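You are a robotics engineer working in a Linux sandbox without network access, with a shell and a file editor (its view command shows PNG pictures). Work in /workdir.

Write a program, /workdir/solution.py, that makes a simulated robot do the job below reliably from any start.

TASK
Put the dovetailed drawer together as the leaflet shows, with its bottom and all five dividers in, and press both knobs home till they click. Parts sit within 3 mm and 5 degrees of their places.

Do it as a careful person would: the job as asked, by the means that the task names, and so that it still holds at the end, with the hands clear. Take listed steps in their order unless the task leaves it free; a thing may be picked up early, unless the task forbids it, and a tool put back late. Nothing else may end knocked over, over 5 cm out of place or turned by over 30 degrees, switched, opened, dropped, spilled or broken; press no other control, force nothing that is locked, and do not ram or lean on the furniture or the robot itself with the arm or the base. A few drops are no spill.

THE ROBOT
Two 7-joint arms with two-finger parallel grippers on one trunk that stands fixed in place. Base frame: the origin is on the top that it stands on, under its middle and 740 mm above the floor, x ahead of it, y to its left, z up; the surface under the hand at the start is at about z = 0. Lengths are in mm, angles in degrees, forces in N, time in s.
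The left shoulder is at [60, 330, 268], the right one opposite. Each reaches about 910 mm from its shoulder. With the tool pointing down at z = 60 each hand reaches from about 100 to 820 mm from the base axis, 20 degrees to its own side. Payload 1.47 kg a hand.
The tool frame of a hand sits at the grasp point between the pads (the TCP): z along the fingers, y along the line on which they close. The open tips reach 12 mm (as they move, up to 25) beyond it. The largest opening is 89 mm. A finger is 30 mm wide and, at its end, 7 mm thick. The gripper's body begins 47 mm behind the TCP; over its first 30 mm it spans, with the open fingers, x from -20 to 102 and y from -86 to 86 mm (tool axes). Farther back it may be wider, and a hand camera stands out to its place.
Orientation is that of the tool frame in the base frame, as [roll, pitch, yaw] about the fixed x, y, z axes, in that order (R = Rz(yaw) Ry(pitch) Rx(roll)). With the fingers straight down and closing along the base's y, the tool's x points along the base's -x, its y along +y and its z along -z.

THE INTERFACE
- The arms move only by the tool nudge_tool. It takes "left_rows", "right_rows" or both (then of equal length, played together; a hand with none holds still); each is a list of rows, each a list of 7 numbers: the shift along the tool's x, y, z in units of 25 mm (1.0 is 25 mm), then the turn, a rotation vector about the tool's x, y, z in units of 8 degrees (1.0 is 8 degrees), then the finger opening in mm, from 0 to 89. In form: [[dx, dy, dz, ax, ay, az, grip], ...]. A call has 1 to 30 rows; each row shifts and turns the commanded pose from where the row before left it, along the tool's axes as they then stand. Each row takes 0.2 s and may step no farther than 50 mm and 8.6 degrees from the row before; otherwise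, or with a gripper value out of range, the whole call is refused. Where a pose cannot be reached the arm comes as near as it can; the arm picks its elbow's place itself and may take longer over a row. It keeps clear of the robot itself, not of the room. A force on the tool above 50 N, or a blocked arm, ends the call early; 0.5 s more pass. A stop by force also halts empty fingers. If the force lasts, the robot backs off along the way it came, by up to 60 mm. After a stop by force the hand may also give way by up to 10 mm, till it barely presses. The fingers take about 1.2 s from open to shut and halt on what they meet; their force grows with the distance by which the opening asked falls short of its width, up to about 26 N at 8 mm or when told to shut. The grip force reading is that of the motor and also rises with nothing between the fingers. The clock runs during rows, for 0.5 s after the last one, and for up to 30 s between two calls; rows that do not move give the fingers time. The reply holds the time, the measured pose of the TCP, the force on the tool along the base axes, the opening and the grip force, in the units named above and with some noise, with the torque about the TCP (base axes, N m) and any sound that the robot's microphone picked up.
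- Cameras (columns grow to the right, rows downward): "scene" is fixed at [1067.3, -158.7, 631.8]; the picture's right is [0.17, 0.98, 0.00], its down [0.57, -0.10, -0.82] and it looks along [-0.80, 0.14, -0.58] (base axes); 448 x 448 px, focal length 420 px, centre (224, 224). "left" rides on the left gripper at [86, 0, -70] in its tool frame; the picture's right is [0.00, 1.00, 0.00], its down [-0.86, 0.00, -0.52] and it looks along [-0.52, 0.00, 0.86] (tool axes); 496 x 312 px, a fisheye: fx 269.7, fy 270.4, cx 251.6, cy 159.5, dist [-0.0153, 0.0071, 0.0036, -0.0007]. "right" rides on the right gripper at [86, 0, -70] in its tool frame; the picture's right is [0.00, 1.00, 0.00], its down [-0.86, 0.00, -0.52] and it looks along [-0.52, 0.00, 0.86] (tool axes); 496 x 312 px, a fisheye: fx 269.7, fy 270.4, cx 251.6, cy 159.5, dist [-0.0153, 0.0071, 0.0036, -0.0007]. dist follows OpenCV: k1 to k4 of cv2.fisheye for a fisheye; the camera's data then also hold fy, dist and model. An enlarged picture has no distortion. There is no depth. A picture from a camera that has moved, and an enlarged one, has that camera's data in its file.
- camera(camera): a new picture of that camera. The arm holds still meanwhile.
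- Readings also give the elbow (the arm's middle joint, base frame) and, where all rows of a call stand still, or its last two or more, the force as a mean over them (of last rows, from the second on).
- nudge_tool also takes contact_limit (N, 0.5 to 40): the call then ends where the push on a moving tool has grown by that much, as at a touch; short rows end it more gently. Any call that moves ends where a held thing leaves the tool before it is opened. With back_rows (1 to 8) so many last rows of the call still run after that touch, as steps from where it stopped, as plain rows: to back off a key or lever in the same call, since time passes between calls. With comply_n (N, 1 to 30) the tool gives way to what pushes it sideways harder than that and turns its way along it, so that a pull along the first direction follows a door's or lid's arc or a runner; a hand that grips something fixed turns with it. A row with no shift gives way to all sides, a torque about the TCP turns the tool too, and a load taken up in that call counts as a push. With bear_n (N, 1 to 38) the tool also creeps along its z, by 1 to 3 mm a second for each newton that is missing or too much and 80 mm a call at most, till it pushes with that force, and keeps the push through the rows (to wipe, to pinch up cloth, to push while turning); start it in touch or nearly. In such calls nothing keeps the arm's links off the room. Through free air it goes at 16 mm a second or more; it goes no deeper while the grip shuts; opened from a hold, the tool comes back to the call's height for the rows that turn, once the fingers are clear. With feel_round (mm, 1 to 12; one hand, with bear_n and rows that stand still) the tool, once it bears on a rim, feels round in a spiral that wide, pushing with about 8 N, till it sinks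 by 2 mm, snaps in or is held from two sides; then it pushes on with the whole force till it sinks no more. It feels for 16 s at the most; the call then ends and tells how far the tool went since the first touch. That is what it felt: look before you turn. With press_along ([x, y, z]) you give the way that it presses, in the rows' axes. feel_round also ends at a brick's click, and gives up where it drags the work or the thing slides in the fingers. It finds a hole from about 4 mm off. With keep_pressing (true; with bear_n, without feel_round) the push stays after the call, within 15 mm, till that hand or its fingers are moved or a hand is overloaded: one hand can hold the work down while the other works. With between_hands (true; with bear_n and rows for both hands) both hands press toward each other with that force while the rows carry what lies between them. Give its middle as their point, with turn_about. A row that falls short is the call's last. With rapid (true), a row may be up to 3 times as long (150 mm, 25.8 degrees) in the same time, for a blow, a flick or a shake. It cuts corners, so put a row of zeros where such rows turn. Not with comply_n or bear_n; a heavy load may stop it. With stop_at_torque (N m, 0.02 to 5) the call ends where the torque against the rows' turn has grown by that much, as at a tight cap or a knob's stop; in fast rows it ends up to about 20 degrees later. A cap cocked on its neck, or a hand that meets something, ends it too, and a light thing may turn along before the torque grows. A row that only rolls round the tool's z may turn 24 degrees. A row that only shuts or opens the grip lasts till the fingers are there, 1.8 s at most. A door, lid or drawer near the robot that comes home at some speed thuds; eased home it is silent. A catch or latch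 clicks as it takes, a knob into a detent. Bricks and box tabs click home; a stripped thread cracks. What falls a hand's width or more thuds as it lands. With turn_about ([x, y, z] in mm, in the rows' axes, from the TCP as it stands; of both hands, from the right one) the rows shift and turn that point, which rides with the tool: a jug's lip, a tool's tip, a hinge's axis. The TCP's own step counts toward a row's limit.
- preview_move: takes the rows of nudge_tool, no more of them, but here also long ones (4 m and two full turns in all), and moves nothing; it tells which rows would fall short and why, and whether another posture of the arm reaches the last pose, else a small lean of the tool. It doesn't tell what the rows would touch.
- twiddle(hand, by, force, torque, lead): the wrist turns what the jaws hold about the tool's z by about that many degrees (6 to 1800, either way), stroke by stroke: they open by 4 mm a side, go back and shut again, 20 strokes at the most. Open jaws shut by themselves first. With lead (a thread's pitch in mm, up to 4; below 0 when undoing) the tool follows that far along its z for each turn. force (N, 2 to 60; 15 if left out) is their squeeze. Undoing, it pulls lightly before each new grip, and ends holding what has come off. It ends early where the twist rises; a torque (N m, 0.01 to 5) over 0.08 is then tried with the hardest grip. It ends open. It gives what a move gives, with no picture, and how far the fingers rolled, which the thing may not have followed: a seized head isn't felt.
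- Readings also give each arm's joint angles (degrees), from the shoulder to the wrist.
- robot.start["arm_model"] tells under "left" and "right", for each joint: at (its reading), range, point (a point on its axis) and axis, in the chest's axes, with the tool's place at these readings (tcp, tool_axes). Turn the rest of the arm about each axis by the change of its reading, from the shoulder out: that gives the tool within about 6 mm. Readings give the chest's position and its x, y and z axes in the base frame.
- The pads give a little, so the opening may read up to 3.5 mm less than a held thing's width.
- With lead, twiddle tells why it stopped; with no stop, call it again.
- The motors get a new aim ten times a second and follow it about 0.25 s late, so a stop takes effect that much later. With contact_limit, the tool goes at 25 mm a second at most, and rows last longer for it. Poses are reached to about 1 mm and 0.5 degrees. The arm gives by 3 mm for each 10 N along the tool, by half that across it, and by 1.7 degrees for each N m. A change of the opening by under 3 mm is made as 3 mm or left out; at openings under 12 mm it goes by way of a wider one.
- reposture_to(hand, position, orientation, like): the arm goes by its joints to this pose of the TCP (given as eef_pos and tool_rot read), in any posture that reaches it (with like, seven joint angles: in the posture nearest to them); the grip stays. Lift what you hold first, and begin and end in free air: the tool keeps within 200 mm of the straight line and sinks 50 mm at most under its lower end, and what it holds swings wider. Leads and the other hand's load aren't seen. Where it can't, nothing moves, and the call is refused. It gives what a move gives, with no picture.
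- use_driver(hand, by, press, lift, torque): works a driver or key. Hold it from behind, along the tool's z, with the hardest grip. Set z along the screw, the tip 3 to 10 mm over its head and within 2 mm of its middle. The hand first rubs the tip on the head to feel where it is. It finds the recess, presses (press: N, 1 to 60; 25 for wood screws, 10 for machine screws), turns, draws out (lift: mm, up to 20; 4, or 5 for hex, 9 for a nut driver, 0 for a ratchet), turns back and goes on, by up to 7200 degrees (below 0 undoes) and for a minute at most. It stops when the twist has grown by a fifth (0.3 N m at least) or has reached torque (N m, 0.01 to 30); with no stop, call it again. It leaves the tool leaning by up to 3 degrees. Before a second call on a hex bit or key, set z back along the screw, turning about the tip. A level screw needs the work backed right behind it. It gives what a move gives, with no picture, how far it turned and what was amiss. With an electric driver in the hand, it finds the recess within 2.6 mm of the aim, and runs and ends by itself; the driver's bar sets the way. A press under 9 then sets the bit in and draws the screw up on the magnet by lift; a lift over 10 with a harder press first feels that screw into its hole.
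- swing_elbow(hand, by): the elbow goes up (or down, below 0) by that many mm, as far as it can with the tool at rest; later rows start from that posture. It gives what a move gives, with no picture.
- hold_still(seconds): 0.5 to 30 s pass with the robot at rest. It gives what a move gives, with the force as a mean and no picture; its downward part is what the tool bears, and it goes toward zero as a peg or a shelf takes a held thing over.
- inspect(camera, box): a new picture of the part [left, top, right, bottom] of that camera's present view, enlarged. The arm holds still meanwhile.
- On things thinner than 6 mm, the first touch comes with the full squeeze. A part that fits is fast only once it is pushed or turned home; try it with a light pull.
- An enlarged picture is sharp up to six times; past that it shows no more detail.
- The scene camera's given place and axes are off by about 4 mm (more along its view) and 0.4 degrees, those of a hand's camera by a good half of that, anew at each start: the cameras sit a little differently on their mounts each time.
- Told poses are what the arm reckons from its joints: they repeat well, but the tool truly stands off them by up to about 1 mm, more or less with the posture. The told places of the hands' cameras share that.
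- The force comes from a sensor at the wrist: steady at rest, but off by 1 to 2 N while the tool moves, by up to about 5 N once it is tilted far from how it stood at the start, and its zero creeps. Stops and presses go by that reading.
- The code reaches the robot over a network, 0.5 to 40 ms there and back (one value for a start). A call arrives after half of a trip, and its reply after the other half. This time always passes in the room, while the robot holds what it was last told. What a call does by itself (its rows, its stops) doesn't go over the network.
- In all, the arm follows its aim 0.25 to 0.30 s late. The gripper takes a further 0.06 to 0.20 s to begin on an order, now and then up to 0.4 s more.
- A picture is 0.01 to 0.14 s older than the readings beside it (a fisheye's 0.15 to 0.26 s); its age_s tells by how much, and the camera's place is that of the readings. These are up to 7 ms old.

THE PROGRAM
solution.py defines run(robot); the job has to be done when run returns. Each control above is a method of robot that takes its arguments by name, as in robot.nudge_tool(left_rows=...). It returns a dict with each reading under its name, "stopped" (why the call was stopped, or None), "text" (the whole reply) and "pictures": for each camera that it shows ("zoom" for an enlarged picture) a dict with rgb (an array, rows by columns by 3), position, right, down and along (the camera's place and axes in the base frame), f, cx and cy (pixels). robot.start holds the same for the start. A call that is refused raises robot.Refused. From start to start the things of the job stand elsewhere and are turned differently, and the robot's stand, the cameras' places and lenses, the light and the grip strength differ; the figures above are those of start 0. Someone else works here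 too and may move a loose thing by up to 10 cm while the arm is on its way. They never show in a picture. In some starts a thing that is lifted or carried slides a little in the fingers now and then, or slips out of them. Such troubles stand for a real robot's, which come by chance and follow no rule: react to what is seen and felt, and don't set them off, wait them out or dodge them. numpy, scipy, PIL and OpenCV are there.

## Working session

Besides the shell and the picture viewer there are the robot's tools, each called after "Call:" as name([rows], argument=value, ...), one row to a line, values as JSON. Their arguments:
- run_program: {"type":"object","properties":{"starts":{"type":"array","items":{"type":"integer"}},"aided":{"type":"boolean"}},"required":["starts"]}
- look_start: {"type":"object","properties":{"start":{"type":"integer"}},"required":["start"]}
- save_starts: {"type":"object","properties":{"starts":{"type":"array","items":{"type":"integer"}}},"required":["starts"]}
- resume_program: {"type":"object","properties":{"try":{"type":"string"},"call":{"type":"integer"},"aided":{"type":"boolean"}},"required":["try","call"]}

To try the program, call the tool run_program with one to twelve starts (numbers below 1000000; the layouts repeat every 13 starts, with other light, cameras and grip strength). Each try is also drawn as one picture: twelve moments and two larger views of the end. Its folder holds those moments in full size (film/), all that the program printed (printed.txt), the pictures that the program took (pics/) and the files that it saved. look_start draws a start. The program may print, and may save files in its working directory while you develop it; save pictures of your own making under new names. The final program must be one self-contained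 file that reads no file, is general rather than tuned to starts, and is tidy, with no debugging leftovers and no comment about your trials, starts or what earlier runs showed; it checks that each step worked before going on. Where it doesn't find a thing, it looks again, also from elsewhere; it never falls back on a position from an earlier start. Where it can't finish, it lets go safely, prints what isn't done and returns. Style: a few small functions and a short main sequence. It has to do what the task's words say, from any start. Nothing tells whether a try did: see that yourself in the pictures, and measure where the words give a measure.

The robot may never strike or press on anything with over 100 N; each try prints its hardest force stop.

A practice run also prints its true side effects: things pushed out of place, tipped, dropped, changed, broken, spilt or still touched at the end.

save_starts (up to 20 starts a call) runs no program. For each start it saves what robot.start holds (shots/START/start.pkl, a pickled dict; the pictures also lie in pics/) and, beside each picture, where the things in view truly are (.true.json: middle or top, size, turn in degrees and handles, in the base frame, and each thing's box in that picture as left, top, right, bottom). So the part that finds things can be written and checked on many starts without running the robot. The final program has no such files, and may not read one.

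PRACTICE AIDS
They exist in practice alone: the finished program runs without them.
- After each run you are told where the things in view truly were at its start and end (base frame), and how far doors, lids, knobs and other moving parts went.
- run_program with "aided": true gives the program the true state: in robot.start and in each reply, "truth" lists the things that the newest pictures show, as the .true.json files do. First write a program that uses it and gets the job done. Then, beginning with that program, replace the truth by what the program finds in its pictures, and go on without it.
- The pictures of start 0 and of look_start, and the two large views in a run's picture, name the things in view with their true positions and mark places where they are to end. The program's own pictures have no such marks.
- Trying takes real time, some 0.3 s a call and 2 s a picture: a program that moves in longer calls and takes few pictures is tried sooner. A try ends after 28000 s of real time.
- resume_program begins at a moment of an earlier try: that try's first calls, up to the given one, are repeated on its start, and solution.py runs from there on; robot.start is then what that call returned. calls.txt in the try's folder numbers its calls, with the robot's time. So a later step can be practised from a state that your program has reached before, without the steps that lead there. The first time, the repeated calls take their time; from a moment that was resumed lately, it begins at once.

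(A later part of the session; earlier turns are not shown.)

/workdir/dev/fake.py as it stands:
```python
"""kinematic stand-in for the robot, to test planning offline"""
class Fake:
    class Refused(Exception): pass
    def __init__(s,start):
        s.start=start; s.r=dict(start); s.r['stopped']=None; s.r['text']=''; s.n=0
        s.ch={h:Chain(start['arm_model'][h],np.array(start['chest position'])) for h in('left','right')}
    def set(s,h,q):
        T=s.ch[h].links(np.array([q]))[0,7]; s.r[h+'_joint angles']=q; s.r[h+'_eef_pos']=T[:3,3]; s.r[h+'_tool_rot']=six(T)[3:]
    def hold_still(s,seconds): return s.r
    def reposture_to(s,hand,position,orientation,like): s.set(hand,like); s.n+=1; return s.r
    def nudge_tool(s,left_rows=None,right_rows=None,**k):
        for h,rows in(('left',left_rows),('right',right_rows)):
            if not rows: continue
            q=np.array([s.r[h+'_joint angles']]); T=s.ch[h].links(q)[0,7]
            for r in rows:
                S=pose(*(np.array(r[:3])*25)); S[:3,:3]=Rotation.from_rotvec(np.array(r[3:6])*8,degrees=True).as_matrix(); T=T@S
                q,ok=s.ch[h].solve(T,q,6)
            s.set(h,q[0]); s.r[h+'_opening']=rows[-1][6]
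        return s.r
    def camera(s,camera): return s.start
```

```bash
cd /workdir && cat src/j_hands.py src/k_fit.py
```

```text
# ---------------------------------------------------------------- handling

def in_hand(part):
    """How unsure the pose of a part between the fingers is."""
    return (1.5, 0.7, 1.5, 0, 4, 2) if part.name == "knob" else (2, 1, 2, 0.3, 1, 0.3)


def spot(arm, part, search):
    """Measure where a loose part stands."""
    unsure = {"knob": (3, 3, 0.7, 0, 0, 10), "bottom": (3, 1.5, 0.7, 3, 0, 1)}.get(part.name, (3, 3, 0.7, 0.3, 0, 1.5))
    before, upright = part.local, part.world()[2, 2]
    if refit(arm.look(*ends(part, (1 + upright) / 2)), arm.cell.bodies, {part: unsure}, search)[part] < SURE:
        part.local = before
        raise Trouble(f"the {part.name} is not where it was")


def close_on(arm, part, hold):
    """Go the last way in to a hold, and shut the fingers on the part."""
    T = part.world() @ hold
    arm.move(T @ pose(z=-30))
    if not arm.move(T, step=3, contact_limit=5) and gap(T, arm.hand.local)[0] > 3:
        raise Trouble(f"the fingers meet something on their way to the {part.name}")
    offset = arm.steer(T, along=T[:3, 2])
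    arm.move(grip=0, wait=1)
    if abs(arm.opening - span(part, hold)) > (6 if part.name == "knob" else 3.5):
        raise Trouble(f"the fingers have missed the {part.name}")
    return offset


def take(arm, part):
    """Note that the part is now between the fingers, which have centred it."""
    part.attach(arm.hand)
    if abs(part.local[1, 0]) < 0.7:
        across, square = part.local[:3, 1 + np.argmax(abs(part.local[1, 1:3]))], np.eye(4)
        square[:3, :3] = Rotation.align_vectors([(0, np.sign(across[1]), 0)], [across])[0].as_matrix()
        part.local = pose(y=-apply(square @ part.local, part.middle)[1]) @ square @ part.local
    part.pivot, arm.held = pose(z=-14) @ part.local, part


def let_go(arm, parent=None):
    part, arm.held = arm.held, None
    part.attach(parent)
    part.pivot = Knob.LYING if part.name == "knob" else pose(72, 0, -10) if "side" in part.name and parent else np.eye(4)
    arm.move(grip=arm.opening + 12, wait=1)


def pick(arm, part, hold):
    """Take the part and lift it."""
    way, opening = way_up(part, hold)
    arm.move(grip=opening, wait=1)
    arm.cell.go(arm, way, opening)
    spot(arm, part, 8)
    arm.move(part.world() @ hold @ pose(z=-36))
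    spot(arm, part, 4)
    close_on(arm, part, hold)
    take(arm, part)
    clear = arm.aim @ inv(way[0]) @ way[1]
    if not (arm.move(arm.aim @ pose(z=-25), step=6) and arm.move(clear)):
        raise Trouble(f"the {part.name} does not come up")


def put_down(arm, goal):
    """Stand the held part on the table."""
    part = arm.held
    grasp = inv(part.local)
    arm.cell.go(arm, [goal @ grasp, raised(goal @ grasp, 40), backed_off(goal @ grasp)], arm.opening + 12)
    if part.name != "knob":
        refit(arm.look(*ends(part)), arm.cell.bodies, {part: in_hand(part)}, 6, part)
    T = goal @ inv(part.local)
    arm.move(backed_off(T), raised(T, 40), raised(T, 12))
    if arm.move(raised(T, -10), step=1.2, contact_limit=3):
        raise Trouble(f"the {part.name} did not meet the table")
    let_go(arm)
    part.local = goal @ pose(*(inv(goal) @ part.local)[:2, 3])
    arm.move(raised(arm.aim, 40), backed_off(arm.aim))
    spot(arm, part, 6)


def way_to_take(T):
    """The taker's poses from its grasp outward; from the last one it sees the face of the part."""
    return [T, T @ pose(z=-70), T @ pose(0, np.copysign(110, T[2, 1]), -70)]


def meeting(giver, grasp):
    """The posture in which the giver best offers its part for this grasp of the other hand."""
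    part, taker, best = giver.held, giver.other, (HOPELESS, None)
    inward, lever = -90 * np.sign(giver.chain.point[0, 1]), apply(part.pivot, part.middle)
    for place, turn, dip, roll in product(((400, 0, 300), (330, 0, 400), (470, 0, 380)), (0, 35, -35), (0, 45), range(0, 360, 90)):
        T = pose(*place, rz=inward + turn) @ pose(ry=90 + dip) @ pose(rz=roll) @ pose(*-(part.local @ grasp)[:3, 3] / 2)
        U, twist = T @ part.local @ grasp, abs(np.cross(lever, T[2, :3])[1]) / 20
        if best[0] > 4 + twist and U[1, 2] * inward < 0 and U[2, 2] < 0.1:
            cost, path = giver.plan([T, T @ pose(z=-100)], giver.opening + 12, other_q=taker.home)
            if cost + twist < best[0]:
                cost += twist + taker.plan(way_to_take(U), part.size[1] + 18, other_q=path[0])[0]
                best = min(best, (cost, path[0]), key=lambda entry: entry[0])
    return best[1]


def hand_over(giver, grasp):
    """Pass the held part to the other hand."""
    part, taker, cell = giver.held, giver.other, giver.cell
    if (part.local @ grasp)[2, 2] > 0.5:  # the bottom is alike at both edges: count the free one as its top
        part.local, part.pivot = (T @ pose(z=part.size[2], rx=180) for T in (part.local, part.pivot))
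    cell.rest(taker)
    posture, opening = meeting(giver, grasp), part.size[1] + 18
    if posture is None or not giver.swing(posture):
        raise Trouble(f"the hands cannot meet with the {part.name}")
    taker.move(grip=opening, wait=1)
    cell.go(taker, way_to_take(part.world() @ grasp), opening)
    for back, search in ((70, 8), (36, 4), (36, 3)):
        if refit(taker.look(*ends(part)), cell.bodies, {part: (2, 2, 2, 0.5, 1, 0.5)}, search, part)[part] < SURE:
            raise Trouble(f"the {taker.name} hand does not see the {part.name}")
        taker.move(part.world() @ grasp @ pose(z=-back))
    close_on(taker, part, grasp)
    let_go(giver)
    take(taker, part)
    giver.move(giver.aim @ pose(z=-100))


# ---------------------------------------------------------------- fitting a part into the drawer

def entry(part):
    """The shift from its seat at which the part is just clear of the drawer."""
    return np.array({"bottom": (0, 150, 0), "knob": (0, -15, 0)}.get(part.name, (0, 0, 66 - part.seat[2, 3])))


def guide(kit, part, y):
    """The drawer's pose as it counts for the part at this distance from the front: the sides may splay or sag."""
    if part in kit.sides + kit.knobs:
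        return kit.drawer.world()
    frames, y = [side.world() @ inv(side.seat) for side in kit.sides], np.clip(y, 0, 144)
    a, b = (apply(T, (x, y, 10)) for T, x in zip(frames, (-SIDE_X, SIDE_X)))
    weights = (1, np.inf) if part.name in ("bottom", "short divider") else (np.inf, 1)
    T = pose(*(a + b) / 2)
    T[:3, :3] = Rotation.align_vectors([b - a, frames[0][:3, 1] + frames[1][:3, 1]], np.eye(3)[:2], weights)[0].as_matrix()
    return T @ pose(0, -y, -10)


def misfit(kit, part, seat):
    """How far each corner of the part is from its place; the corners that a side carries count from that side."""
    places, carriers = apply(seat, part.corners()), [side.world() @ inv(side.seat) for side in kit.sides]
    frames = [kit.drawer.world()] * 2 if part in kit.sides + kit.knobs else carriers
    return np.where(places[:, :1] < 0, *[apply(inv(T) @ part.world(), part.corners()) for T in frames]) - places


def sight(arm, kit, search, spots=(), loose=None):
    """Measure the drawer, and a held or loose part, in the same pictures; with the other hand's too if it looks on."""
    tipped, views = kit.drawer.parent is not None, arm.look(*spots)
    free = {kit.drawer: (1.5, 1.5, 1.5, 0.7, 0.4, 0.5) if tipped else (1.5, 1.5, 0.7, 0, 0, 0.5)}
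    if arm.other.watching:
        free[arm.other.witness] = 1.5, 1.5, 1.5, 0.3, 0.3, 0.3
        views += arm.other.look(*spots, camera=arm.other.witness)
    for side in kit.sides:
        if side.parent is kit.drawer:
            free[side] = (0, 0, 1.5, 0.3, 1, 0.7) if tipped else (0, 0, 0, 0, 0, 0.2 if kit.back.parent is kit.drawer else 0.7)
    if loose:
        free[loose] = 0.5, 0.5, 2, 0, 1, 0.3
    if arm.held:
        free[arm.held] = in_hand(arm.held)
    before = {side: side.local for side in kit.sides if side.parent is kit.drawer and side is not loose}
    seen = refit(views, arm.cell.bodies, free, search, arm.held, [kit.front, arm.held, loose])
    for side in before:
        if gap(side.local, side.seat)[1] > 3.5:
            side.local = before[side]
    if arm.held and seen[arm.held] < SURE:
        raise Trouble(f"the {arm.held.name} is not to be seen between the fingers")
    if max(seen.get(board, 0) for board in kit.boards if board.parent is kit.drawer) < SURE:
        raise Trouble("the drawer is not where it was")
    if loose and seen[loose] < SURE:
        loose.attach(None)
        raise Trouble(f"the {loose.name} is not in its seat")


class Corners:
    """Leads the two corners of a held sheet in by feel, one after the other, so gently that it does not turn in the fingers."""

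    TOUCH = 0.9
    TRIES = (0, 0), (0, 1.3), (0, -1.3), (1, 0.6), (1, -0.6), (1, 2.4), (1, -2.4), (2, 1.5), (2, 0), (1, 3.6), (1, -3.6)

    def __init__(self, line):
        self.arm, self.length, self.depth = line.arm, line.part.size[0], 16 if line.part.name == "bottom" else 10
        self.frame = line.place(line.start) @ inv(line.part.seat) @ line.seat
        self.tool = inv(self.frame) @ self.arm.aim
        self.shifts, self.loads = np.zeros((2, 2, 3))  # of each corner: along the sheet, through it and outward
        self.arm.move(wait=3)
        self.zero = np.array([self.arm.force, self.arm.torque])

    def step(self):
        """Bring the corners to their shifts, and feel the load on each."""
        _, swing, lean = np.degrees((self.shifts[1] - self.shifts[0]) / self.length)
        self.arm.move(self.frame @ pose(*self.shifts.mean(0), ry=-lean, rz=swing) @ self.tool, wait=3)
        force, torque = ([self.arm.force, self.arm.torque] - self.zero) @ self.frame[:3, :3]
        moment = torque + np.cross(apply(inv(self.frame), self.arm.hand.local[:3, 3]), force)
        self.loads = force / 2 + np.outer((-1, 1), np.cross(moment, (1, 0, 0))) / self.length
        print("CORNER", self.shifts.ravel(), self.loads.ravel())

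    def enter(self, k):
        """Lead corner k in; where it is stopped, lift it off and try a little to one side, or away from its end."""
        start, depth = self.shifts[k, :2].copy(), self.depth
        for inward, across in self.TRIES:
            self.shifts[:, 0], self.shifts[k:, 1] = start[0] + inward * (-1) ** k, start[1] + across
            self.step()
            while self.loads[:, 2].sum() < self.TOUCH:
                if self.shifts[k, 2] <= -depth:
                    return True
                self.shifts[k, 2] -= 1
                self.step()
            depth = max(depth, 4 - self.shifts[k, 2])
            if depth > self.depth + 8:
                break
            self.shifts[k, 2] += 2.5
            self.step()
        return False

    def lead_in(self, first, second, across):
        """Returns whether both corners are in. Each comes so far inside its end's place: the first makes room for the second."""
        self.shifts[:, :2] = first, across
        if not self.enter(0):
            return False
        for shift in np.linspace(self.shifts[0, 0], -second, 7)[1:]:
            if self.loads[:, 0].sum() < self.TOUCH:
                self.shifts[:, 0] = shift
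                self.step()
        if not self.enter(1):
            return False
        self.shifts[:, 2] = self.shifts[:, 2].min()
        for _ in range(4):
            self.shifts[:, 0] += np.clip(0.3 * self.loads[:, 0].sum() - 0.3 * self.shifts[0, 0], -0.7, 0.7)
            self.shifts[:, 1] += 0.4 * self.loads[:, 1]
            self.step()
        return True


class Insertion:
    """The line along which the held part goes into its seat; places on it count in mm before the seat."""

    def __init__(self, arm, kit, seat):
        self.arm, self.kit, self.seat, self.part = arm, kit, seat, arm.held
        self.start = norm(entry(self.part))
        self.out = entry(self.part) / self.start
        if not arm.move(self.place(self.start + 12) @ inv(self.part.local), step=5, contact_limit=7):
            raise Trouble(f"the {self.part.name} meets something on its way")

    def place(self, before):
        T = pose(*self.out * before) @ self.seat
        return guide(self.kit, self.part, T[1, 3]) @ T

    def outward(self):
        return (self.place(1) - self.place(0))[:3, 3]

    def standing(self):
        """How far before its seat each corner of the part is, and how far the worst is off its line."""
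        errors = misfit(self.kit, self.part, self.seat)
        return errors @ self.out, abs(errors - np.outer(errors @ self.out, self.out)).max()

    def go(self, before, step, **options):
        """Move straight along the line, till the part's foremost corner is so far before its seat."""
        return self.arm.move(pose(*self.outward() * (before - self.standing()[0].min())) @ self.arm.aim, step=step, **options)

    def line_up(self):
        """Stand the part just before the entry, by what the cameras see of both."""
        for search in (4, 0, 0):
            sight(self.arm, self.kit, search, ends(self.part, 0))
            lead = apply(self.part.local, (29, 0, 0) if self.part in self.kit.knobs else (0, 0, 0))
            T = self.place(self.start) @ inv(self.part.local)
            change = norm(apply(T, lead) - apply(self.arm.hand.local, lead))
            self.arm.steer(T, lead, self.outward())
            if change < 1.5 and not search:
                break

    def feel(self):
        """Bear lightly where the part has caught, and go from side to side. Returns whether it has sunk."""
        caught = self.standing()[0].mean()
        for along, width in ((0, 1.6), (0, 2.4), (1, 2.4), (0, 3.2)):
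            T = self.arm.aim
            self.arm.move(T @ pose(along, width), T @ pose(-along, -width), T, step=0.45, bear_n=3)
            print("FEEL", round(caught, 1), self.standing()[0].mean().round(1), self.arm.force)
            if self.standing()[0].mean() < caught - 2:
                return True
        return False

    def push(self):
        """Go on to the seat, and look. Returns whether the part got there."""
        knob = self.part in self.kit.knobs
        for _ in range(2 if knob else 3):
            self.go(-8, 1.2, contact_limit=10 if knob else 5)
            sight(self.arm, self.kit, 4, ends(self.part))
            left, astray = self.standing()
            print("LEFT", self.part.name, left[[0, 4]], astray.round(1))
            if max(left.mean() + 0.5, astray) < {"bottom": 7, "knob": 6}.get(self.part.name, 3.5):
                return True
            if not (knob or self.feel()):
                break
        return False

    def slide_home(self):
        """Bring the lined-up part into its seat and let go of it; where it catches, back out and line it up afresh."""
        spread = norm(np.subtract(*[apply(side.world(), (76, 0, 10)) for side in self.kit.sides])) - 2 * SIDE_X
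        insets = {"bottom": (2.4 - spread / 2, 1.5 - spread / 2, 0.6), "long divider": (0.8, 1.2, 0),
                  "short divider": (1.5, 1.9, 0)}.get(self.part.name)
        try:
            for tries_left in range(1 if self.part is self.kit.bottom else 3)[::-1]:
                if (insets is None or Corners(self).lead_in(*insets)) and self.push():
                    let_go(self.arm, self.kit.drawer)
                    return self.assume_home()
                if tries_left:
                    self.go(self.start + 4, 4)
                    self.line_up()
            raise Trouble(f"the {self.part.name} does not go in")
        finally:
            if self.arm.held:
                self.go(self.start + 15, 4)

    def assume_home(self):
        self.part.local = inv(self.kit.drawer.world()) @ self.place(0)

    def make_sure(self):
        """Look whether the board that was let go is home; where an end stands out, press it with the shut fingers."""
        arm, part = self.arm, self.part
        arm.move(arm.aim @ pose(z=-60), step=10)
        above = arm.aim
        for _ in range(4):
            sight(arm, self.kit, 4, ends(part), part)
            proud, astray = self.standing()
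            print("PROUD", part.name, proud[[1, 5]], astray.round(1))
            if proud.max() < 2.2 and astray < 4.5:
                return self.assume_home()
            flip = 0 if above[:3, 0] @ part.world()[:3, 0] < 0 else 180
            T = part.world() @ pose(0.55 * part.corners()[np.argmax(proud), 0], 0, part.size[2] + 25, rz=flip) @ DOWN
            arm.move(T @ pose(z=-8), grip=0, wait=4)
            arm.move(T @ pose(z=proud.max() + 6), step=1.2, contact_limit=12)
            arm.move(T @ pose(z=-8), above)
            self.assume_home()
        part.attach(None)
        raise Trouble(f"the {part.name} does not go home")
```

```bash
cd /workdir && cat src/l_steps.py; cat dev/trace.py; cat build.py
```

```text
# ---------------------------------------------------------------- the steps of the leaflet

def fetch(cell, kit, part):
    """Get the part into a hand that can bring it to its seat."""
    def plan():
        bodies = [b for b in cell.bodies if b is not part]
        picks = [(0, arm, inv(part.local)) for arm in cell.arms if arm.held is part] or ways_to_pick(cell, part, bodies)
        return best_way(cell, kit, kit.drawer.world(), part, bodies, picks)

    if part.world()[0, 3] < -2000 or kit.drawer.local is LOST:
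        raise Trouble(f"the {'drawer' if kit.drawer.local is LOST else part.name} is not to be seen")
    way = plan()
    if way.cost > 20 and part in kit.knobs and part.parent is None:
        relay(cell, kit, part)
        way = plan()
    if way.arm is None:
        raise Trouble(f"no arm can bring the {part.name} to its place")
    if not way.picker.held:
        pick(way.picker, part, way.hold)
    if way.picker is not way.arm:
        hand_over(way.picker, way.grasp)
    return way


def free_places(cell, kit, part, arm):
    """Places on the table with room for the part, handy for this arm, and the bodies that are in the way there."""
    site = Body("site", boxes=[((-116, -75, 0), (116, 150, 62))], local=kit.drawer.world())
    others = [p for p in cell.parts if p is not part] + [site]
    spots = cell.ground.SPOTS[::4, ::4].reshape(-1, 3)
    lack = np.maximum(part.size[0] / 2 + 30 - cell.ground.at(free_room(cell, others), spots), 0)
    order = np.argsort(10 * lack + norm(spots - (380, 0.4 * arm.chain.point[0, 1], 0), axis=1))
    places = [pose(*spot, rz=yaw_of(site.local) + 90 + yaw) for spot in spots[order[:8]] for yaw in (0, 60, -60)]
    return places, others + [cell.stand, cell.top]


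def relay(cell, kit, knob):
    """Lay a knob at a free spot from which it can be taken to its hole."""
    upright = grasps(knob)[0]
    user = best_way(cell, kit, kit.drawer.world(), knob, [cell.stand, cell.top], [(0, arm, upright) for arm in cell.arms]).arm
    places, bodies = free_places(cell, kit, knob, user or cell.arms[0])
    picks, best = ways_to_pick(cell, knob, bodies[:-3] + bodies[-2:])[:3], (HOPELESS, None, None, None)
    for goal in (place @ Knob.LYING for place in places):
        cost = lambda arm, hold: arm.plan([goal @ hold, backed_off(goal @ hold)], 50, bodies=bodies, other_q=ASIDE)[0]
        if user and picks and best[0] > 5 + picks[0][0] and (later := cost(user, upright)) < 10:
            best = min([best] + [(later + now + cost(arm, hold), arm, hold, goal) for now, arm, hold in picks], key=lambda b: b[0])
    _, arm, hold, goal = best
    if arm is None:
        raise Trouble("a knob lies where no arm can take it")
    pick(arm, knob, hold)
    put_down(arm, goal @ hold @ knob.local)


def set_aside(cell, kit, arm):
    """Put the held part down at a free spot."""
    part = arm.held
    places, bodies = free_places(cell, kit, part, arm)
    level = raised(DOWN, -apply(DOWN @ part.local, part.corners())[:, 2].min())
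    T = min((place @ level for place in places), key=lambda T: arm.plan([T, raised(T, 130)], arm.opening + 12, bodies=bodies)[0])
    put_down(arm, T @ part.local)


def stand_front(cell, kit, front):
    if front.local is not LOST and front.parent is None:
        kit.drawer.local = choose_site(cell, kit)
        for knob in kit.knobs:
            if (abs(apply(inv(kit.drawer.local), knob.world()[:3, 3])[:2] - (0, 45)) < (145, 135)).all():
                relay(cell, kit, knob)
    put_down(fetch(cell, kit, front).arm, kit.drawer.world() @ front.seat)
    kit.drawer.local = front.world() @ inv(front.seat)
    front.attach(kit.drawer)


def approach(cell, kit, part):
    """Fetch a part and line it up with its seat, while the other hand's camera looks on. Returns its line of insertion."""
    way, site = fetch(cell, kit, part), kit.drawer.world()
    cell.go(way.arm, way_in(site, part, way.seat, inv(part.local)), part.size[1] + 6)
    sight(way.arm, kit, 6)
    line = Insertion(way.arm, kit, way.seat)
    T = line.place(0)
    if part in kit.knobs:
        cell.watch(way.arm, apply(T, (10, 0, 0)), (yaw_of(T) - 75, yaw_of(T) + 75))
    else:
        cell.watch(way.arm, T[:3, 3] * (1, 1, 0) + (0, 0, 65), (yaw_of(T) + 90, yaw_of(T) - 90))
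    line.line_up()
    return line


def drop_in(cell, kit, part):
    line = approach(cell, kit, part)
    line.slide_home()
    line.make_sure()
    line.arm.move(raised(line.arm.aim, 70))


@contextmanager
def tipped_up(holder, kit, grasp):
    """Hold the drawer by its front with its rear raised, so that a hand can come level with the grooves."""
    sight(holder, kit, 5)
    site, offset = kit.drawer.world(), close_on(holder, kit.front, grasp)
    kit.drawer.attach(holder.hand)
    holder.watching, holder.held, holder.witness.local = True, kit.drawer, np.eye(4)
    arc = [offset @ tilted(site, angle) @ kit.front.seat @ grasp for angle in range(0, TILT + 1, 2)]
    try:
        if not holder.move(*arc):
            raise Trouble("the drawer cannot be tipped")
        for side in kit.sides:
            side.local = side.local @ inv(side.pivot) @ pose(ry=2) @ side.pivot
        yield
    finally:
        holder.other.move(holder.other.aim @ pose(z=-15), raised(holder.other.aim @ pose(z=-15), 60))
        holder.move(*[T for T in arc[::-1] if gap(T, arc[0])[1] < gap(holder.aim, arc[0])[1] + 1])
        holder.watching, holder.held, kit.drawer.parent, kit.drawer.local = False, None, None, site
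        for side in kit.sides:
            side.local = side.seat
        holder.move(grip=32, wait=1)
        holder.move(raised(holder.aim, 130))


def slide_in_bottom(cell, kit, bottom):
    way, site = fetch(cell, kit, bottom), kit.drawer.world()
    arm, holder = way.arm, way.arm.other
    cell.go(arm, way_in(site, bottom, way.seat, inv(bottom.local)), 12)
    holder.move(grip=36, wait=1)
    cell.go(holder, way.aid, 36, without=kit.front)
    with tipped_up(holder, kit, inv(site @ kit.front.seat) @ way.aid[1]):
        for search in (6, 3):
            sight(arm, kit, search, [(apply(side.world(), (76, 0, 25)), 80) for side in kit.sides])
        line = Insertion(arm, kit, way.seat)
        line.line_up()
        line.slide_home()
        arm.move(arm.aim @ pose(z=-45), step=10)
    bottom.local = way.seat
    sight(holder, kit, 5)


def brace(arm, kit, knob):
    """Stand the shut fingers behind the back, in line with the knob."""
    site, T = kit.drawer.local, backing(knob.seat[0, 3])
    arm.move(grip=0, wait=1)
    arm.cell.go(arm, [site @ T, raised(site @ T, 130)], 0, without=kit.back)
    sight(arm, kit, 4)
    T, kit.drawer.local = kit.drawer.local @ T, site
    arm.move(raised(T, 60) @ pose(x=4))
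    if not arm.move(T @ pose(x=4), step=4, contact_limit=6):
        raise Trouble("there is no room behind the drawer")
    arm.move(T)


def press(arm, kit, knob):
    """Press the knob that sits in its hole with the shut fingers, till it clicks."""
    site = kit.drawer.world()
    for force in (24, 32, 38, 38):
        arm.move(site @ pressing(knob, 14), step=4)
        if arm.clicked:
            break
        arm.move(grip=0, wait=1)
        if arm.move(site @ pressing(knob, -6 - 0.8 * force), step=1.5, contact_limit=force) and norm(arm.force) < 8:
            knob.attach(None)
            raise Trouble("a knob is not in its hole")
        print("KNOB", force, arm.clicked, (inv(site @ pressing(knob, 0)) @ arm.hand.local)[:3, 3])
    knob.pressed = arm.clicked
    for hand, back, up in ((arm, 10, 110), (arm.other, 6, 130)):
        hand.move(hand.aim @ pose(back), raised(hand.aim @ pose(back), up))


def set_knob(cell, kit, knob):
    """Put the knob in its hole and press it home, against the other hand."""
    line = approach(cell, kit, knob)
    brace(line.arm.other, kit, knob)
    line.arm.clicked = False
    line.slide_home()
    press(line.arm, kit, knob)


def press_again(cell, kit, knob):
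    """Press home a knob that has been left in its hole."""
    site, bodies = kit.drawer.world(), [b for b in cell.bodies if b is not knob]
    arm = best_way(cell, kit, site, knob, bodies, [(0, a, grasps(knob)[0]) for a in cell.arms]).arm or cell.arms[0]
    brace(arm.other, kit, knob)
    cell.go(arm, [site @ pressing(knob, 0), site @ pressing(knob, 14), raised(site @ pressing(knob, 14), 110)], 0, alone=False)
    sight(arm, kit, 5)
    arm.move(kit.drawer.world() @ pressing(knob, 14))
    arm.clicked = False
    press(arm, kit, knob)


# ---------------------------------------------------------------- the job

def leaflet(kit):
    """The steps in their order, each with its part."""
    return ([(stand_front, kit.front)] + [(drop_in, side) for side in kit.sides] + [(slide_in_bottom, kit.bottom)]
            + [(drop_in, part) for part in [kit.back] + kit.dividers] + [(set_knob, knob) for knob in kit.knobs])


def assemble(cell, kit):
    """Do the steps that are still to be done."""
    for step, part in leaflet(kit):
        if part.parent is not kit.drawer:
            step(cell, kit, part)
        elif part in kit.knobs and not part.pressed:
            press_again(cell, kit, part)


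def stand_clear(cell):
    """Draw both hands back from the work, and rest the arms."""
    for arm in sorted(cell.arms, key=lambda arm: arm.held is not None):
        if not arm.held and arm.grip < arm.opening - 3:
            arm.move(grip=min(arm.opening + 12, 89), wait=1)
        if arm.aim[2, 3] < 170 or arm.aim[2, 2] > -0.5:
            arm.move(arm.aim @ pose(z=-100), step=15)
    for arm in sorted(cell.arms, key=lambda arm: -arm.aim[2, 3]):
        cell.rest(arm)


def prepare(cell, kit, setbacks):
    """Make ready for another go: a held part gets a few tries, else everything is looked for afresh."""
    if setbacks:
        stand_clear(cell)
    for arm in cell.arms:
        if arm.held and arm.held is not kit.bottom and setbacks[-3:] == [arm.held] * 3:
            set_aside(cell, kit, arm)
    if not any(arm.held for arm in cell.arms):
        take_stock(cell, kit)


def finish(cell, kit):
    """Put down what is still held, take the hands clear and say what is not done."""
    for _ in range(3):
        try:
            stand_clear(cell)
            for arm in (arm for arm in cell.arms if arm.held):
                set_aside(cell, kit, arm)
                cell.rest(arm)
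            break
        except (Trouble, cell.robot.Refused) as trouble:
            print(f"Setback: {trouble}.")
    missing = [p.name for _, p in leaflet(kit) if p.parent is not kit.drawer or p in kit.knobs and not p.pressed]
    print(f"Not done: {', '.join(missing)}." if missing else "The drawer is together, and both knobs are home.")


def run(robot):
    cell, kit, setbacks = Cell(robot), Kit(), []
    while len(setbacks) < 10:
        try:
            prepare(cell, kit, setbacks)
            assemble(cell, kit)
            break
        except (Trouble, robot.Refused) as trouble:
            print(f"Setback: {trouble}.")
            setbacks.append(cell.arms[0].held or cell.arms[1].held)
    finish(cell, kit)


# ---- development tracing
import glob, pickle, time, traceback, builtins
np.set_printoptions(precision=1, suppress=True, linewidth=200)
def six(T): return np.r_[T[:3,3],angles_of(T)]
class Spy:
    def __init__(s,robot,n=0): s.r=robot; s.n=n; s.start=robot.start; s.Refused=robot.Refused; s.seen=[]; s.last=s.start; s.t=0
    def __getattr__(s,tool):
        def f(**a):
            s.n+=1
            try: r=getattr(s.r,tool)(**a)
            except s.Refused as e: s.n-=1; log('REFUSED',tool,e,np.array(a.get('like',0)),np.array(s.last[a.get('hand','left')+'_joint angles']),a.get('hand'),np.array(s.last[('right' if a.get('hand')=='left' else 'left')+'_joint angles'])); raise
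            s.t=r.get('time',s.t); s.last=r if 'time' in r else s.last
            for k,p in (r.get('pictures') or {}).items(): p['file']=f'{s.n:03d}_{k}'
            if r.get('truth') and tool=='camera': s.seen=r['truth']
            if tool in('nudge_tool','reposture_to'):
                h=a.get('hand') or ('left' if 'left_rows' in a else 'right')
                extra={k:v for k,v in r.items() if 'sound' in k or 'heard' in k}
                rows=a.get(h+'_rows',[])
                log(f"   {tool[:5]} {h[0]} n{len(rows)} lim{a.get('contact_limit')} pos {np.array(r[h+'_eef_pos'])} rot {np.array(r[h+'_tool_rot'])} F {np.array(r[h+'_ft_force'])} M {r[h+'_ft_torque']} o {r[h+'_opening']} q {np.array(r[h+'_joint angles']).round().astype(int)}",r['stopped'] or '',extra or '',[l for l in r['text'].split('\n') if not l.startswith(('time','left_','right_','stops so far','chest','left joints','right joints'))] or '')
            return r
        return f
LOG=open('log.txt','w'); FITS=[]; DEV={}
def log(*a): builtins.print(DEV['spy'].n,f"{DEV['spy'].t:.0f}s",*a,file=LOG,flush=True)
def say(*a): log(*a); builtins.print(*a)
def print(*a): (say if str(a[0]).startswith(('Setback','Not done','The drawer')) else log)(*a,*([f"@{DEV['spy'].n}"] if str(a[0]).startswith('Setback') else []))
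def everything(): return DEV['kit'].parts+[DEV['kit'].drawer]+[x for a in DEV['cell'].arms for x in(a.hand,a.camera,a.witness)]
def snapshot():
    B=everything(); return [(b.local,None if b.parent is None else B.index(b.parent),b.pivot,b.boxes) for b in B]
TRUE={'front':'oak drawer front','left side':'left drawer side','right side':'right drawer side','back':'drawer back','bottom':'plywood drawer bottom','knob':'walnut knob'}
def versus(b):
    ts=[t for t in getattr(DEV['spy'],'seen',[]) if t['name']==TRUE.get(b.name,b.name)]
    if not ts: return ''
    W=b.world(); c=apply(W,(11,0,0) if b.name=='knob' else b.middle); t=min(ts,key=lambda t:norm(c-t['centre']))
    return f"err {W[:3,:3].T@(c-t['centre'])} yaw {(yaw_of(W)-t['yaw']+45)%90-45:.1f} tilt {t['tilt']}"
_fit=fit
def fit(views,bodies,free,search=0,shown=None):
    if not DEV.get('on'): return _fit(views,bodies,free,search,shown)
    B=everything(); before=snapshot(); old={b:b.local for b in free}; r=_fit(views,bodies,free,search,shown)
    FITS.append(dict(views=[({k:v for k,v in w.picture.items() if k!='rgb'},B.index(w.camera),{B.index(h):T for h,T in w.hands.items()}) for w in views],before=before,after=snapshot(),free={B.index(b):u for b,u in free.items()},search=search,n=DEV['spy'].n))
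    if len(free)==1 and tuple(list(free.values())[0])==(3,1,3,0.3,3,0.3): FITS.pop(); return r
    log(f'FIT#{len(FITS)-1}',len(views),'views;',*[f'{b.name}: moved {six(b.pivot@inv(old[b])@b.local@inv(b.pivot))};' for b in free])
    for b,v in r.items(): log(f'       {b.name} {share(v):.2f}',versus(b))
    return r
def traced(name):
    f=globals()[name]
    def g(*a,**k):
        tag=[x.name for x in a if isinstance(x,(Body,Arm))]
        if name in STEPS:
            DEV['on']=True; c=DEV['cell']
            pickle.dump(dict(n=DEV['spy'].n,bodies=snapshot(),arms=[(x.aim,x.grip,x.mount,x.home,x.camera.table_tones) for x in c.arms],q=[x.q for x in c.arms],pressed=[k.pressed for k in DEV['kit'].knobs]),open(f"state_{DEV['spy'].n}.pkl",'wb'))
            if not DEV.get('g'): DEV['g']=1; pickle.dump({k:v.astype(np.float32) if v.dtype==float else v for k,v in c.ground.__dict__.items()},open(f"ground_{DEV['spy'].n}.pkl",'wb'))
        if name=='take_stock': DEV['on']=False; DEV['g']=0
        log('>>',name,*tag); r=f(*a,**k); log('<<',name,*tag,r if isinstance(r,(bool,np.bool_)) else ''); return r
    globals()[name]=g
STEPS=[n for n in('stand_front','drop_in','slide_in_bottom','set_knob','press_again') if n in globals()]
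for _n in STEPS+[n for n in('take_stock','choose_site','pick','put_down','hand_over','meeting','relay','set_aside','stand_clear','finish') if n in globals()]: traced(_n)
_plan,_route=Arm.plan,Arm.route
def route(s,goal,attempt=0):
    t=time.process_time(); r=_route(s,goal,attempt)
    if r is None or len(r)>2: log('ROUTE',s.name,attempt,None if r is None else len(r),s.q.round(),goal.round(),f'{time.process_time()-t:.1f}s',*([s.clashes(np.linspace(s.q,goal,9),s.opening,s.held,margin=30).round().astype(int).tolist()] if r is None else []))
    return r
Arm.route=route
_go=Cell.go
def go(s,arm,poses,opening,**k):
    try: return _go(s,arm,poses,opening,**k)
    except Trouble:
        B=[b for b in s.bodies if b is not k.get('without')]
        for oq in (ASIDE,None):
            cost,path=arm.plan(poses,opening,bodies=B,other_q=oq); log('GOFAIL',oq,cost,*([] if path is None else [arm.clashes(path,opening,bodies=B,other_q=oq).max(1),path[-1],six(poses[0])]))
        raise
Cell.go=go
_prep=prepare
def prepare(c,k,s):
    if len(s)>DEV.get('max',3): raise SystemError('too many setbacks')
    return _prep(c,k,s)
_Cell,_Kit,_run=Cell,Kit,run
def Cell(r): DEV['cell']=_Cell(r); return DEV['cell']
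def Kit(): DEV['kit']=_Kit(); return DEV['kit']
def resumed(robot):
    cell,kit=Cell(robot),Kit(); cell.parts=kit.parts; D=f'/workdir/runs/{RESUME[0]}'
    S=pickle.load(open(f'{D}/state_{RESUME[1]}.pkl','rb')); B=everything()
    for b,(T,p,pv,bx) in zip(B,S['bodies']): b.local,b.parent,b.pivot=T,None if p is None else B[p],pv
    for a,s in zip(cell.arms,S['arms']): a.aim,a.grip,a.mount,a.home,a.camera.table_tones=s
    cell.ground.__dict__.update({k:v.astype(float) if v.dtype==np.float32 else v for k,v in pickle.load(open(max([f for f in glob.glob(D+'/ground_*.pkl') if int(f.split('_')[-1][:-4])<=RESUME[1]] or [D+'/ground.pkl'],key=lambda f:(len(f),f)),'rb')).items()})
    for k,p in zip(kit.knobs,S.get('pressed',(0,0))): k.pressed=p
    for b in B:
        if b.local[0,3]<-2900: b.local=LOST
    cell.call('hold_still',seconds=0.5); cell.choose_homes()
    _p=prepare; globals().update(Cell=lambda r:cell,Kit=lambda:kit,prepare=lambda c,k,s:s and _p(c,k,s)); _run(robot)
def run(robot):
    DEV['spy']=Spy(robot)
    if 'RESUME' in globals(): DEV['spy'].start=DEV['spy'].last=pickle.load(open(f'/workdir/runs/{RESUME[0]}/start.pkl','rb')); DEV['spy'].n=RESUME[1]
    pickle.dump(DEV['spy'].start,open('start.pkl','wb'))
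    try: (resumed if 'RESUME' in globals() else _run)(DEV['spy'])
    except Exception as e: say('ENDED',DEV['spy'].n,repr(e)); log(traceback.format_exc())
    c=DEV['cell']; pickle.dump(FITS,open('fits.pkl','wb'))
    pickle.dump([({k:v for k,v in w.picture.items() if k!='rgb'},w.camera.parent.name,{b.name:T for b,T in w.hands.items()},np.packbits(w.own)) for w in c.views],open('views.pkl','wb'))
    builtins.print('calls',DEV['spy'].n,'t',DEV['spy'].t)
"""build.py [harness | run:call]: concatenates src/*.py (and dev harnesses) into solution.py"""
import glob,sys
s=''.join(open(f).read() for f in sorted(glob.glob('/workdir/src/[a-z]_*.py')))
for h in sys.argv[1:]: s+='\n'+(f'RESUME={h.split(":")[0]!r},{h.split(":")[1]}' if ':' in h else open(f'/workdir/dev/{h}.py').read())
open('/workdir/solution.py','w').write(s.rstrip()+'\n')
```

```bash
cd /workdir && cat dev/smoke.py | head -60; python3 build.py trace; (time python3 dev/smoke.py 57 2>&1 | tail -5) & (python3 dev/smoke.py 58 2>&1 | tail -5); wait
```

```text
"""smoke.py start: runs the built solution against a kinematic stand-in, with the stock taken from the cache"""
import os,sys; os.environ['OPENBLAS_NUM_THREADS']='1'
S=int(sys.argv[1]); os.makedirs(f'/tmp/smoke{S}',exist_ok=True); os.chdir(f'/tmp/smoke{S}')
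import pickle
exec(compile(open('/workdir/solution.py').read(),'/workdir/solution.py','exec'))
exec(open('/workdir/dev/fake.py').read())
import glob; D=f'/workdir/runs/014_start{S}' if S<39 else sorted(d for d in glob.glob(f"/workdir/runs/*_start{S}") if glob.glob(d+'/ground*.pkl'))[0]; st=pickle.load(open(D+'/start.pkl','rb'))
class F(Fake):
    def nudge_tool(s,left_rows=None,right_rows=None,**k):
        c=DEV['cell']; s.r['stopped']=None; s.r['text']=''; s.r['heard']=''
        for arm,rows in zip(c.arms,(left_rows,right_rows)):
            if not rows: continue
            if k.get('contact_limit')==3 and len(rows)>10:
                rows=rows[:-9]; s.r['stopped']='touch'
            if k.get('contact_limit',0)>20: s.r['heard']='snap'; s.r['stopped']='touch'; rows=rows[:-12]
            Fake.nudge_tool(s,**{arm.name+'_rows':rows})
            T=pose(*s.r[arm.name+'_eef_pos'],*s.r[arm.name+'_tool_rot']); tip=apply(T,(0,0,20))
            for p in c.parts:
                if p.name!='rack' and any(((apply(inv(p.world()),tip)>lo-5)&(apply(inv(p.world()),tip)<hi+5)).all() for lo,hi in p.boxes): s.r[arm.name+'_opening']=max(rows[-1][6],span(p,inv(p.world())@T))
            if arm.held: s.r[arm.name+'_opening']=max(rows[-1][6],span(arm.held,inv(arm.held.local)) if arm.held.size else 18)
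        return s.r
    def hold_still(s,seconds): s.r['stopped']=None; return s.r
    def reposture_to(s,**k): s.r['stopped']=None; return Fake.reposture_to(s,**k)
    def camera(s,camera):
        a=[a for a in DEV['cell'].arms if a.name==camera][0]; T=a.hand.local@a.mount
        p=dict(s.start['pictures'][camera],position=T[:3,3],right=T[:3,0],down=T[:3,1],along=T[:3,2]); return dict(pictures={camera:p,'zoom':p})
    def inspect(s,camera,box): return s.camera(camera)
def take_stock(c,kit):
    A={a.name:a for a in c.arms}; c.parts=kit.parts
    if S<39:
        c.views=[View(p,A[h].camera,{A[n].hand:T for n,T in H.items()}) for p,h,H in pickle.load(open(D+'/views.pkl','rb'))]
        for v in c.views: v.prepare([c.stand]+[a.hand for a in c.arms],[(p[:3],p[3]) for a in c.arms for p in a.tubes[:4]])
        for p,T in zip(kit.parts+[a.camera for a in c.arms],pickle.load(open(f'/tmp/stock_014_{S}.pkl','rb'))):
            if p is not kit.bottom: p.local=T
        c.ground=Ground(c.room,c.views,kit.parts)
    else:
        Z=pickle.load(open(min(glob.glob(D+'/state_*.pkl'),key=lambda f:int(f.split('_')[-1][:-4])),'rb'))
        for b,(T,p,pv,bx) in zip(kit.parts,Z["bodies"]):
            if b is not kit.bottom: b.local,b.pivot=T,pv
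        c.ground.__dict__.update({k:v.astype(float) if v.dtype==np.float32 else v for k,v in pickle.load(open(min(glob.glob(D+'/ground*.pkl'),key=lambda f:(len(f),f)),'rb')).items()})
    c.choose_homes()
    builtins.print('homes',*[a.chain.links(a.home[None])[0,7,:2,3].round() for a in c.arms],end=' ')
    for a in c.arms: c.robot.r.set(a.name,a.home); a.read(c.robot.r.r); a.aim=a.hand.local
def _fit(views,bodies,free,search=0,shown=None): return {b:np.ones(50,bool) for b in (shown or [b for b in bodies if any(b.rides(f) for f in free) and len(b.points)])}
_bw=best_way
def best_way(cell,kit,site,part,bodies,picks):
    w=_bw(cell,kit,site,part,bodies,picks)
    if DEV.get('on') and DEV.get('site'): builtins.print(f'{part.name[:9]}:{w.cost:.0f}{w.picker.name[0] if w.arm else ""}{w.arm.name[0] if w.arm else ""}',end=' ')
    return w
_cs=choose_site
def choose_site(*a): DEV['site']=0; r=_cs(*a); DEV['site']=1; return r
DEV['max']=0
_w=_Cell.watch
def watch(s,arm,*a): _w(s,arm,*a); builtins.print('' if arm.other.watching else 'NOWATCH',end='')
_Cell.watch=watch
CASES=[]
_r2=Arm.route
def route2(s,goal,attempt=0):
    if not attempt and DEV.get('on'):
        c=DEV['cell']; B=everything()
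homes [148. 573.] [ 303. -418.] front:0ll left side:0rr right sid:1rr bottom:1ll back:0rr long divi:0rr long divi:0rr short div:27rr short div:27rr short div:27rr knob:4rr knob:300 knob:0rr knob:7rr The drawer is together, and both knobs are home.
calls 1028 t 0.0
57 site [ 340. -144.    0.    0.   -0.    0.] 75s
homes [148. 573.] [ 303. -418.] front:0ll left side:0ll right sid:2rr bottom:2rr back:0rr long divi:0rr long divi:0rr short div:27rr short div:27rr short div:27rr knob:8ll knob:300 knob:3ll Setback: the fingers have missed the knob. @947
ENDED 947 SystemError('too many setbacks')
calls 947 t 0.0
58 site [ 263.4  -38.2    0.     0.    -0.  -165. ] 80s
real	1m15.373s
user	1m14.294s
sys	0m0.256s
```

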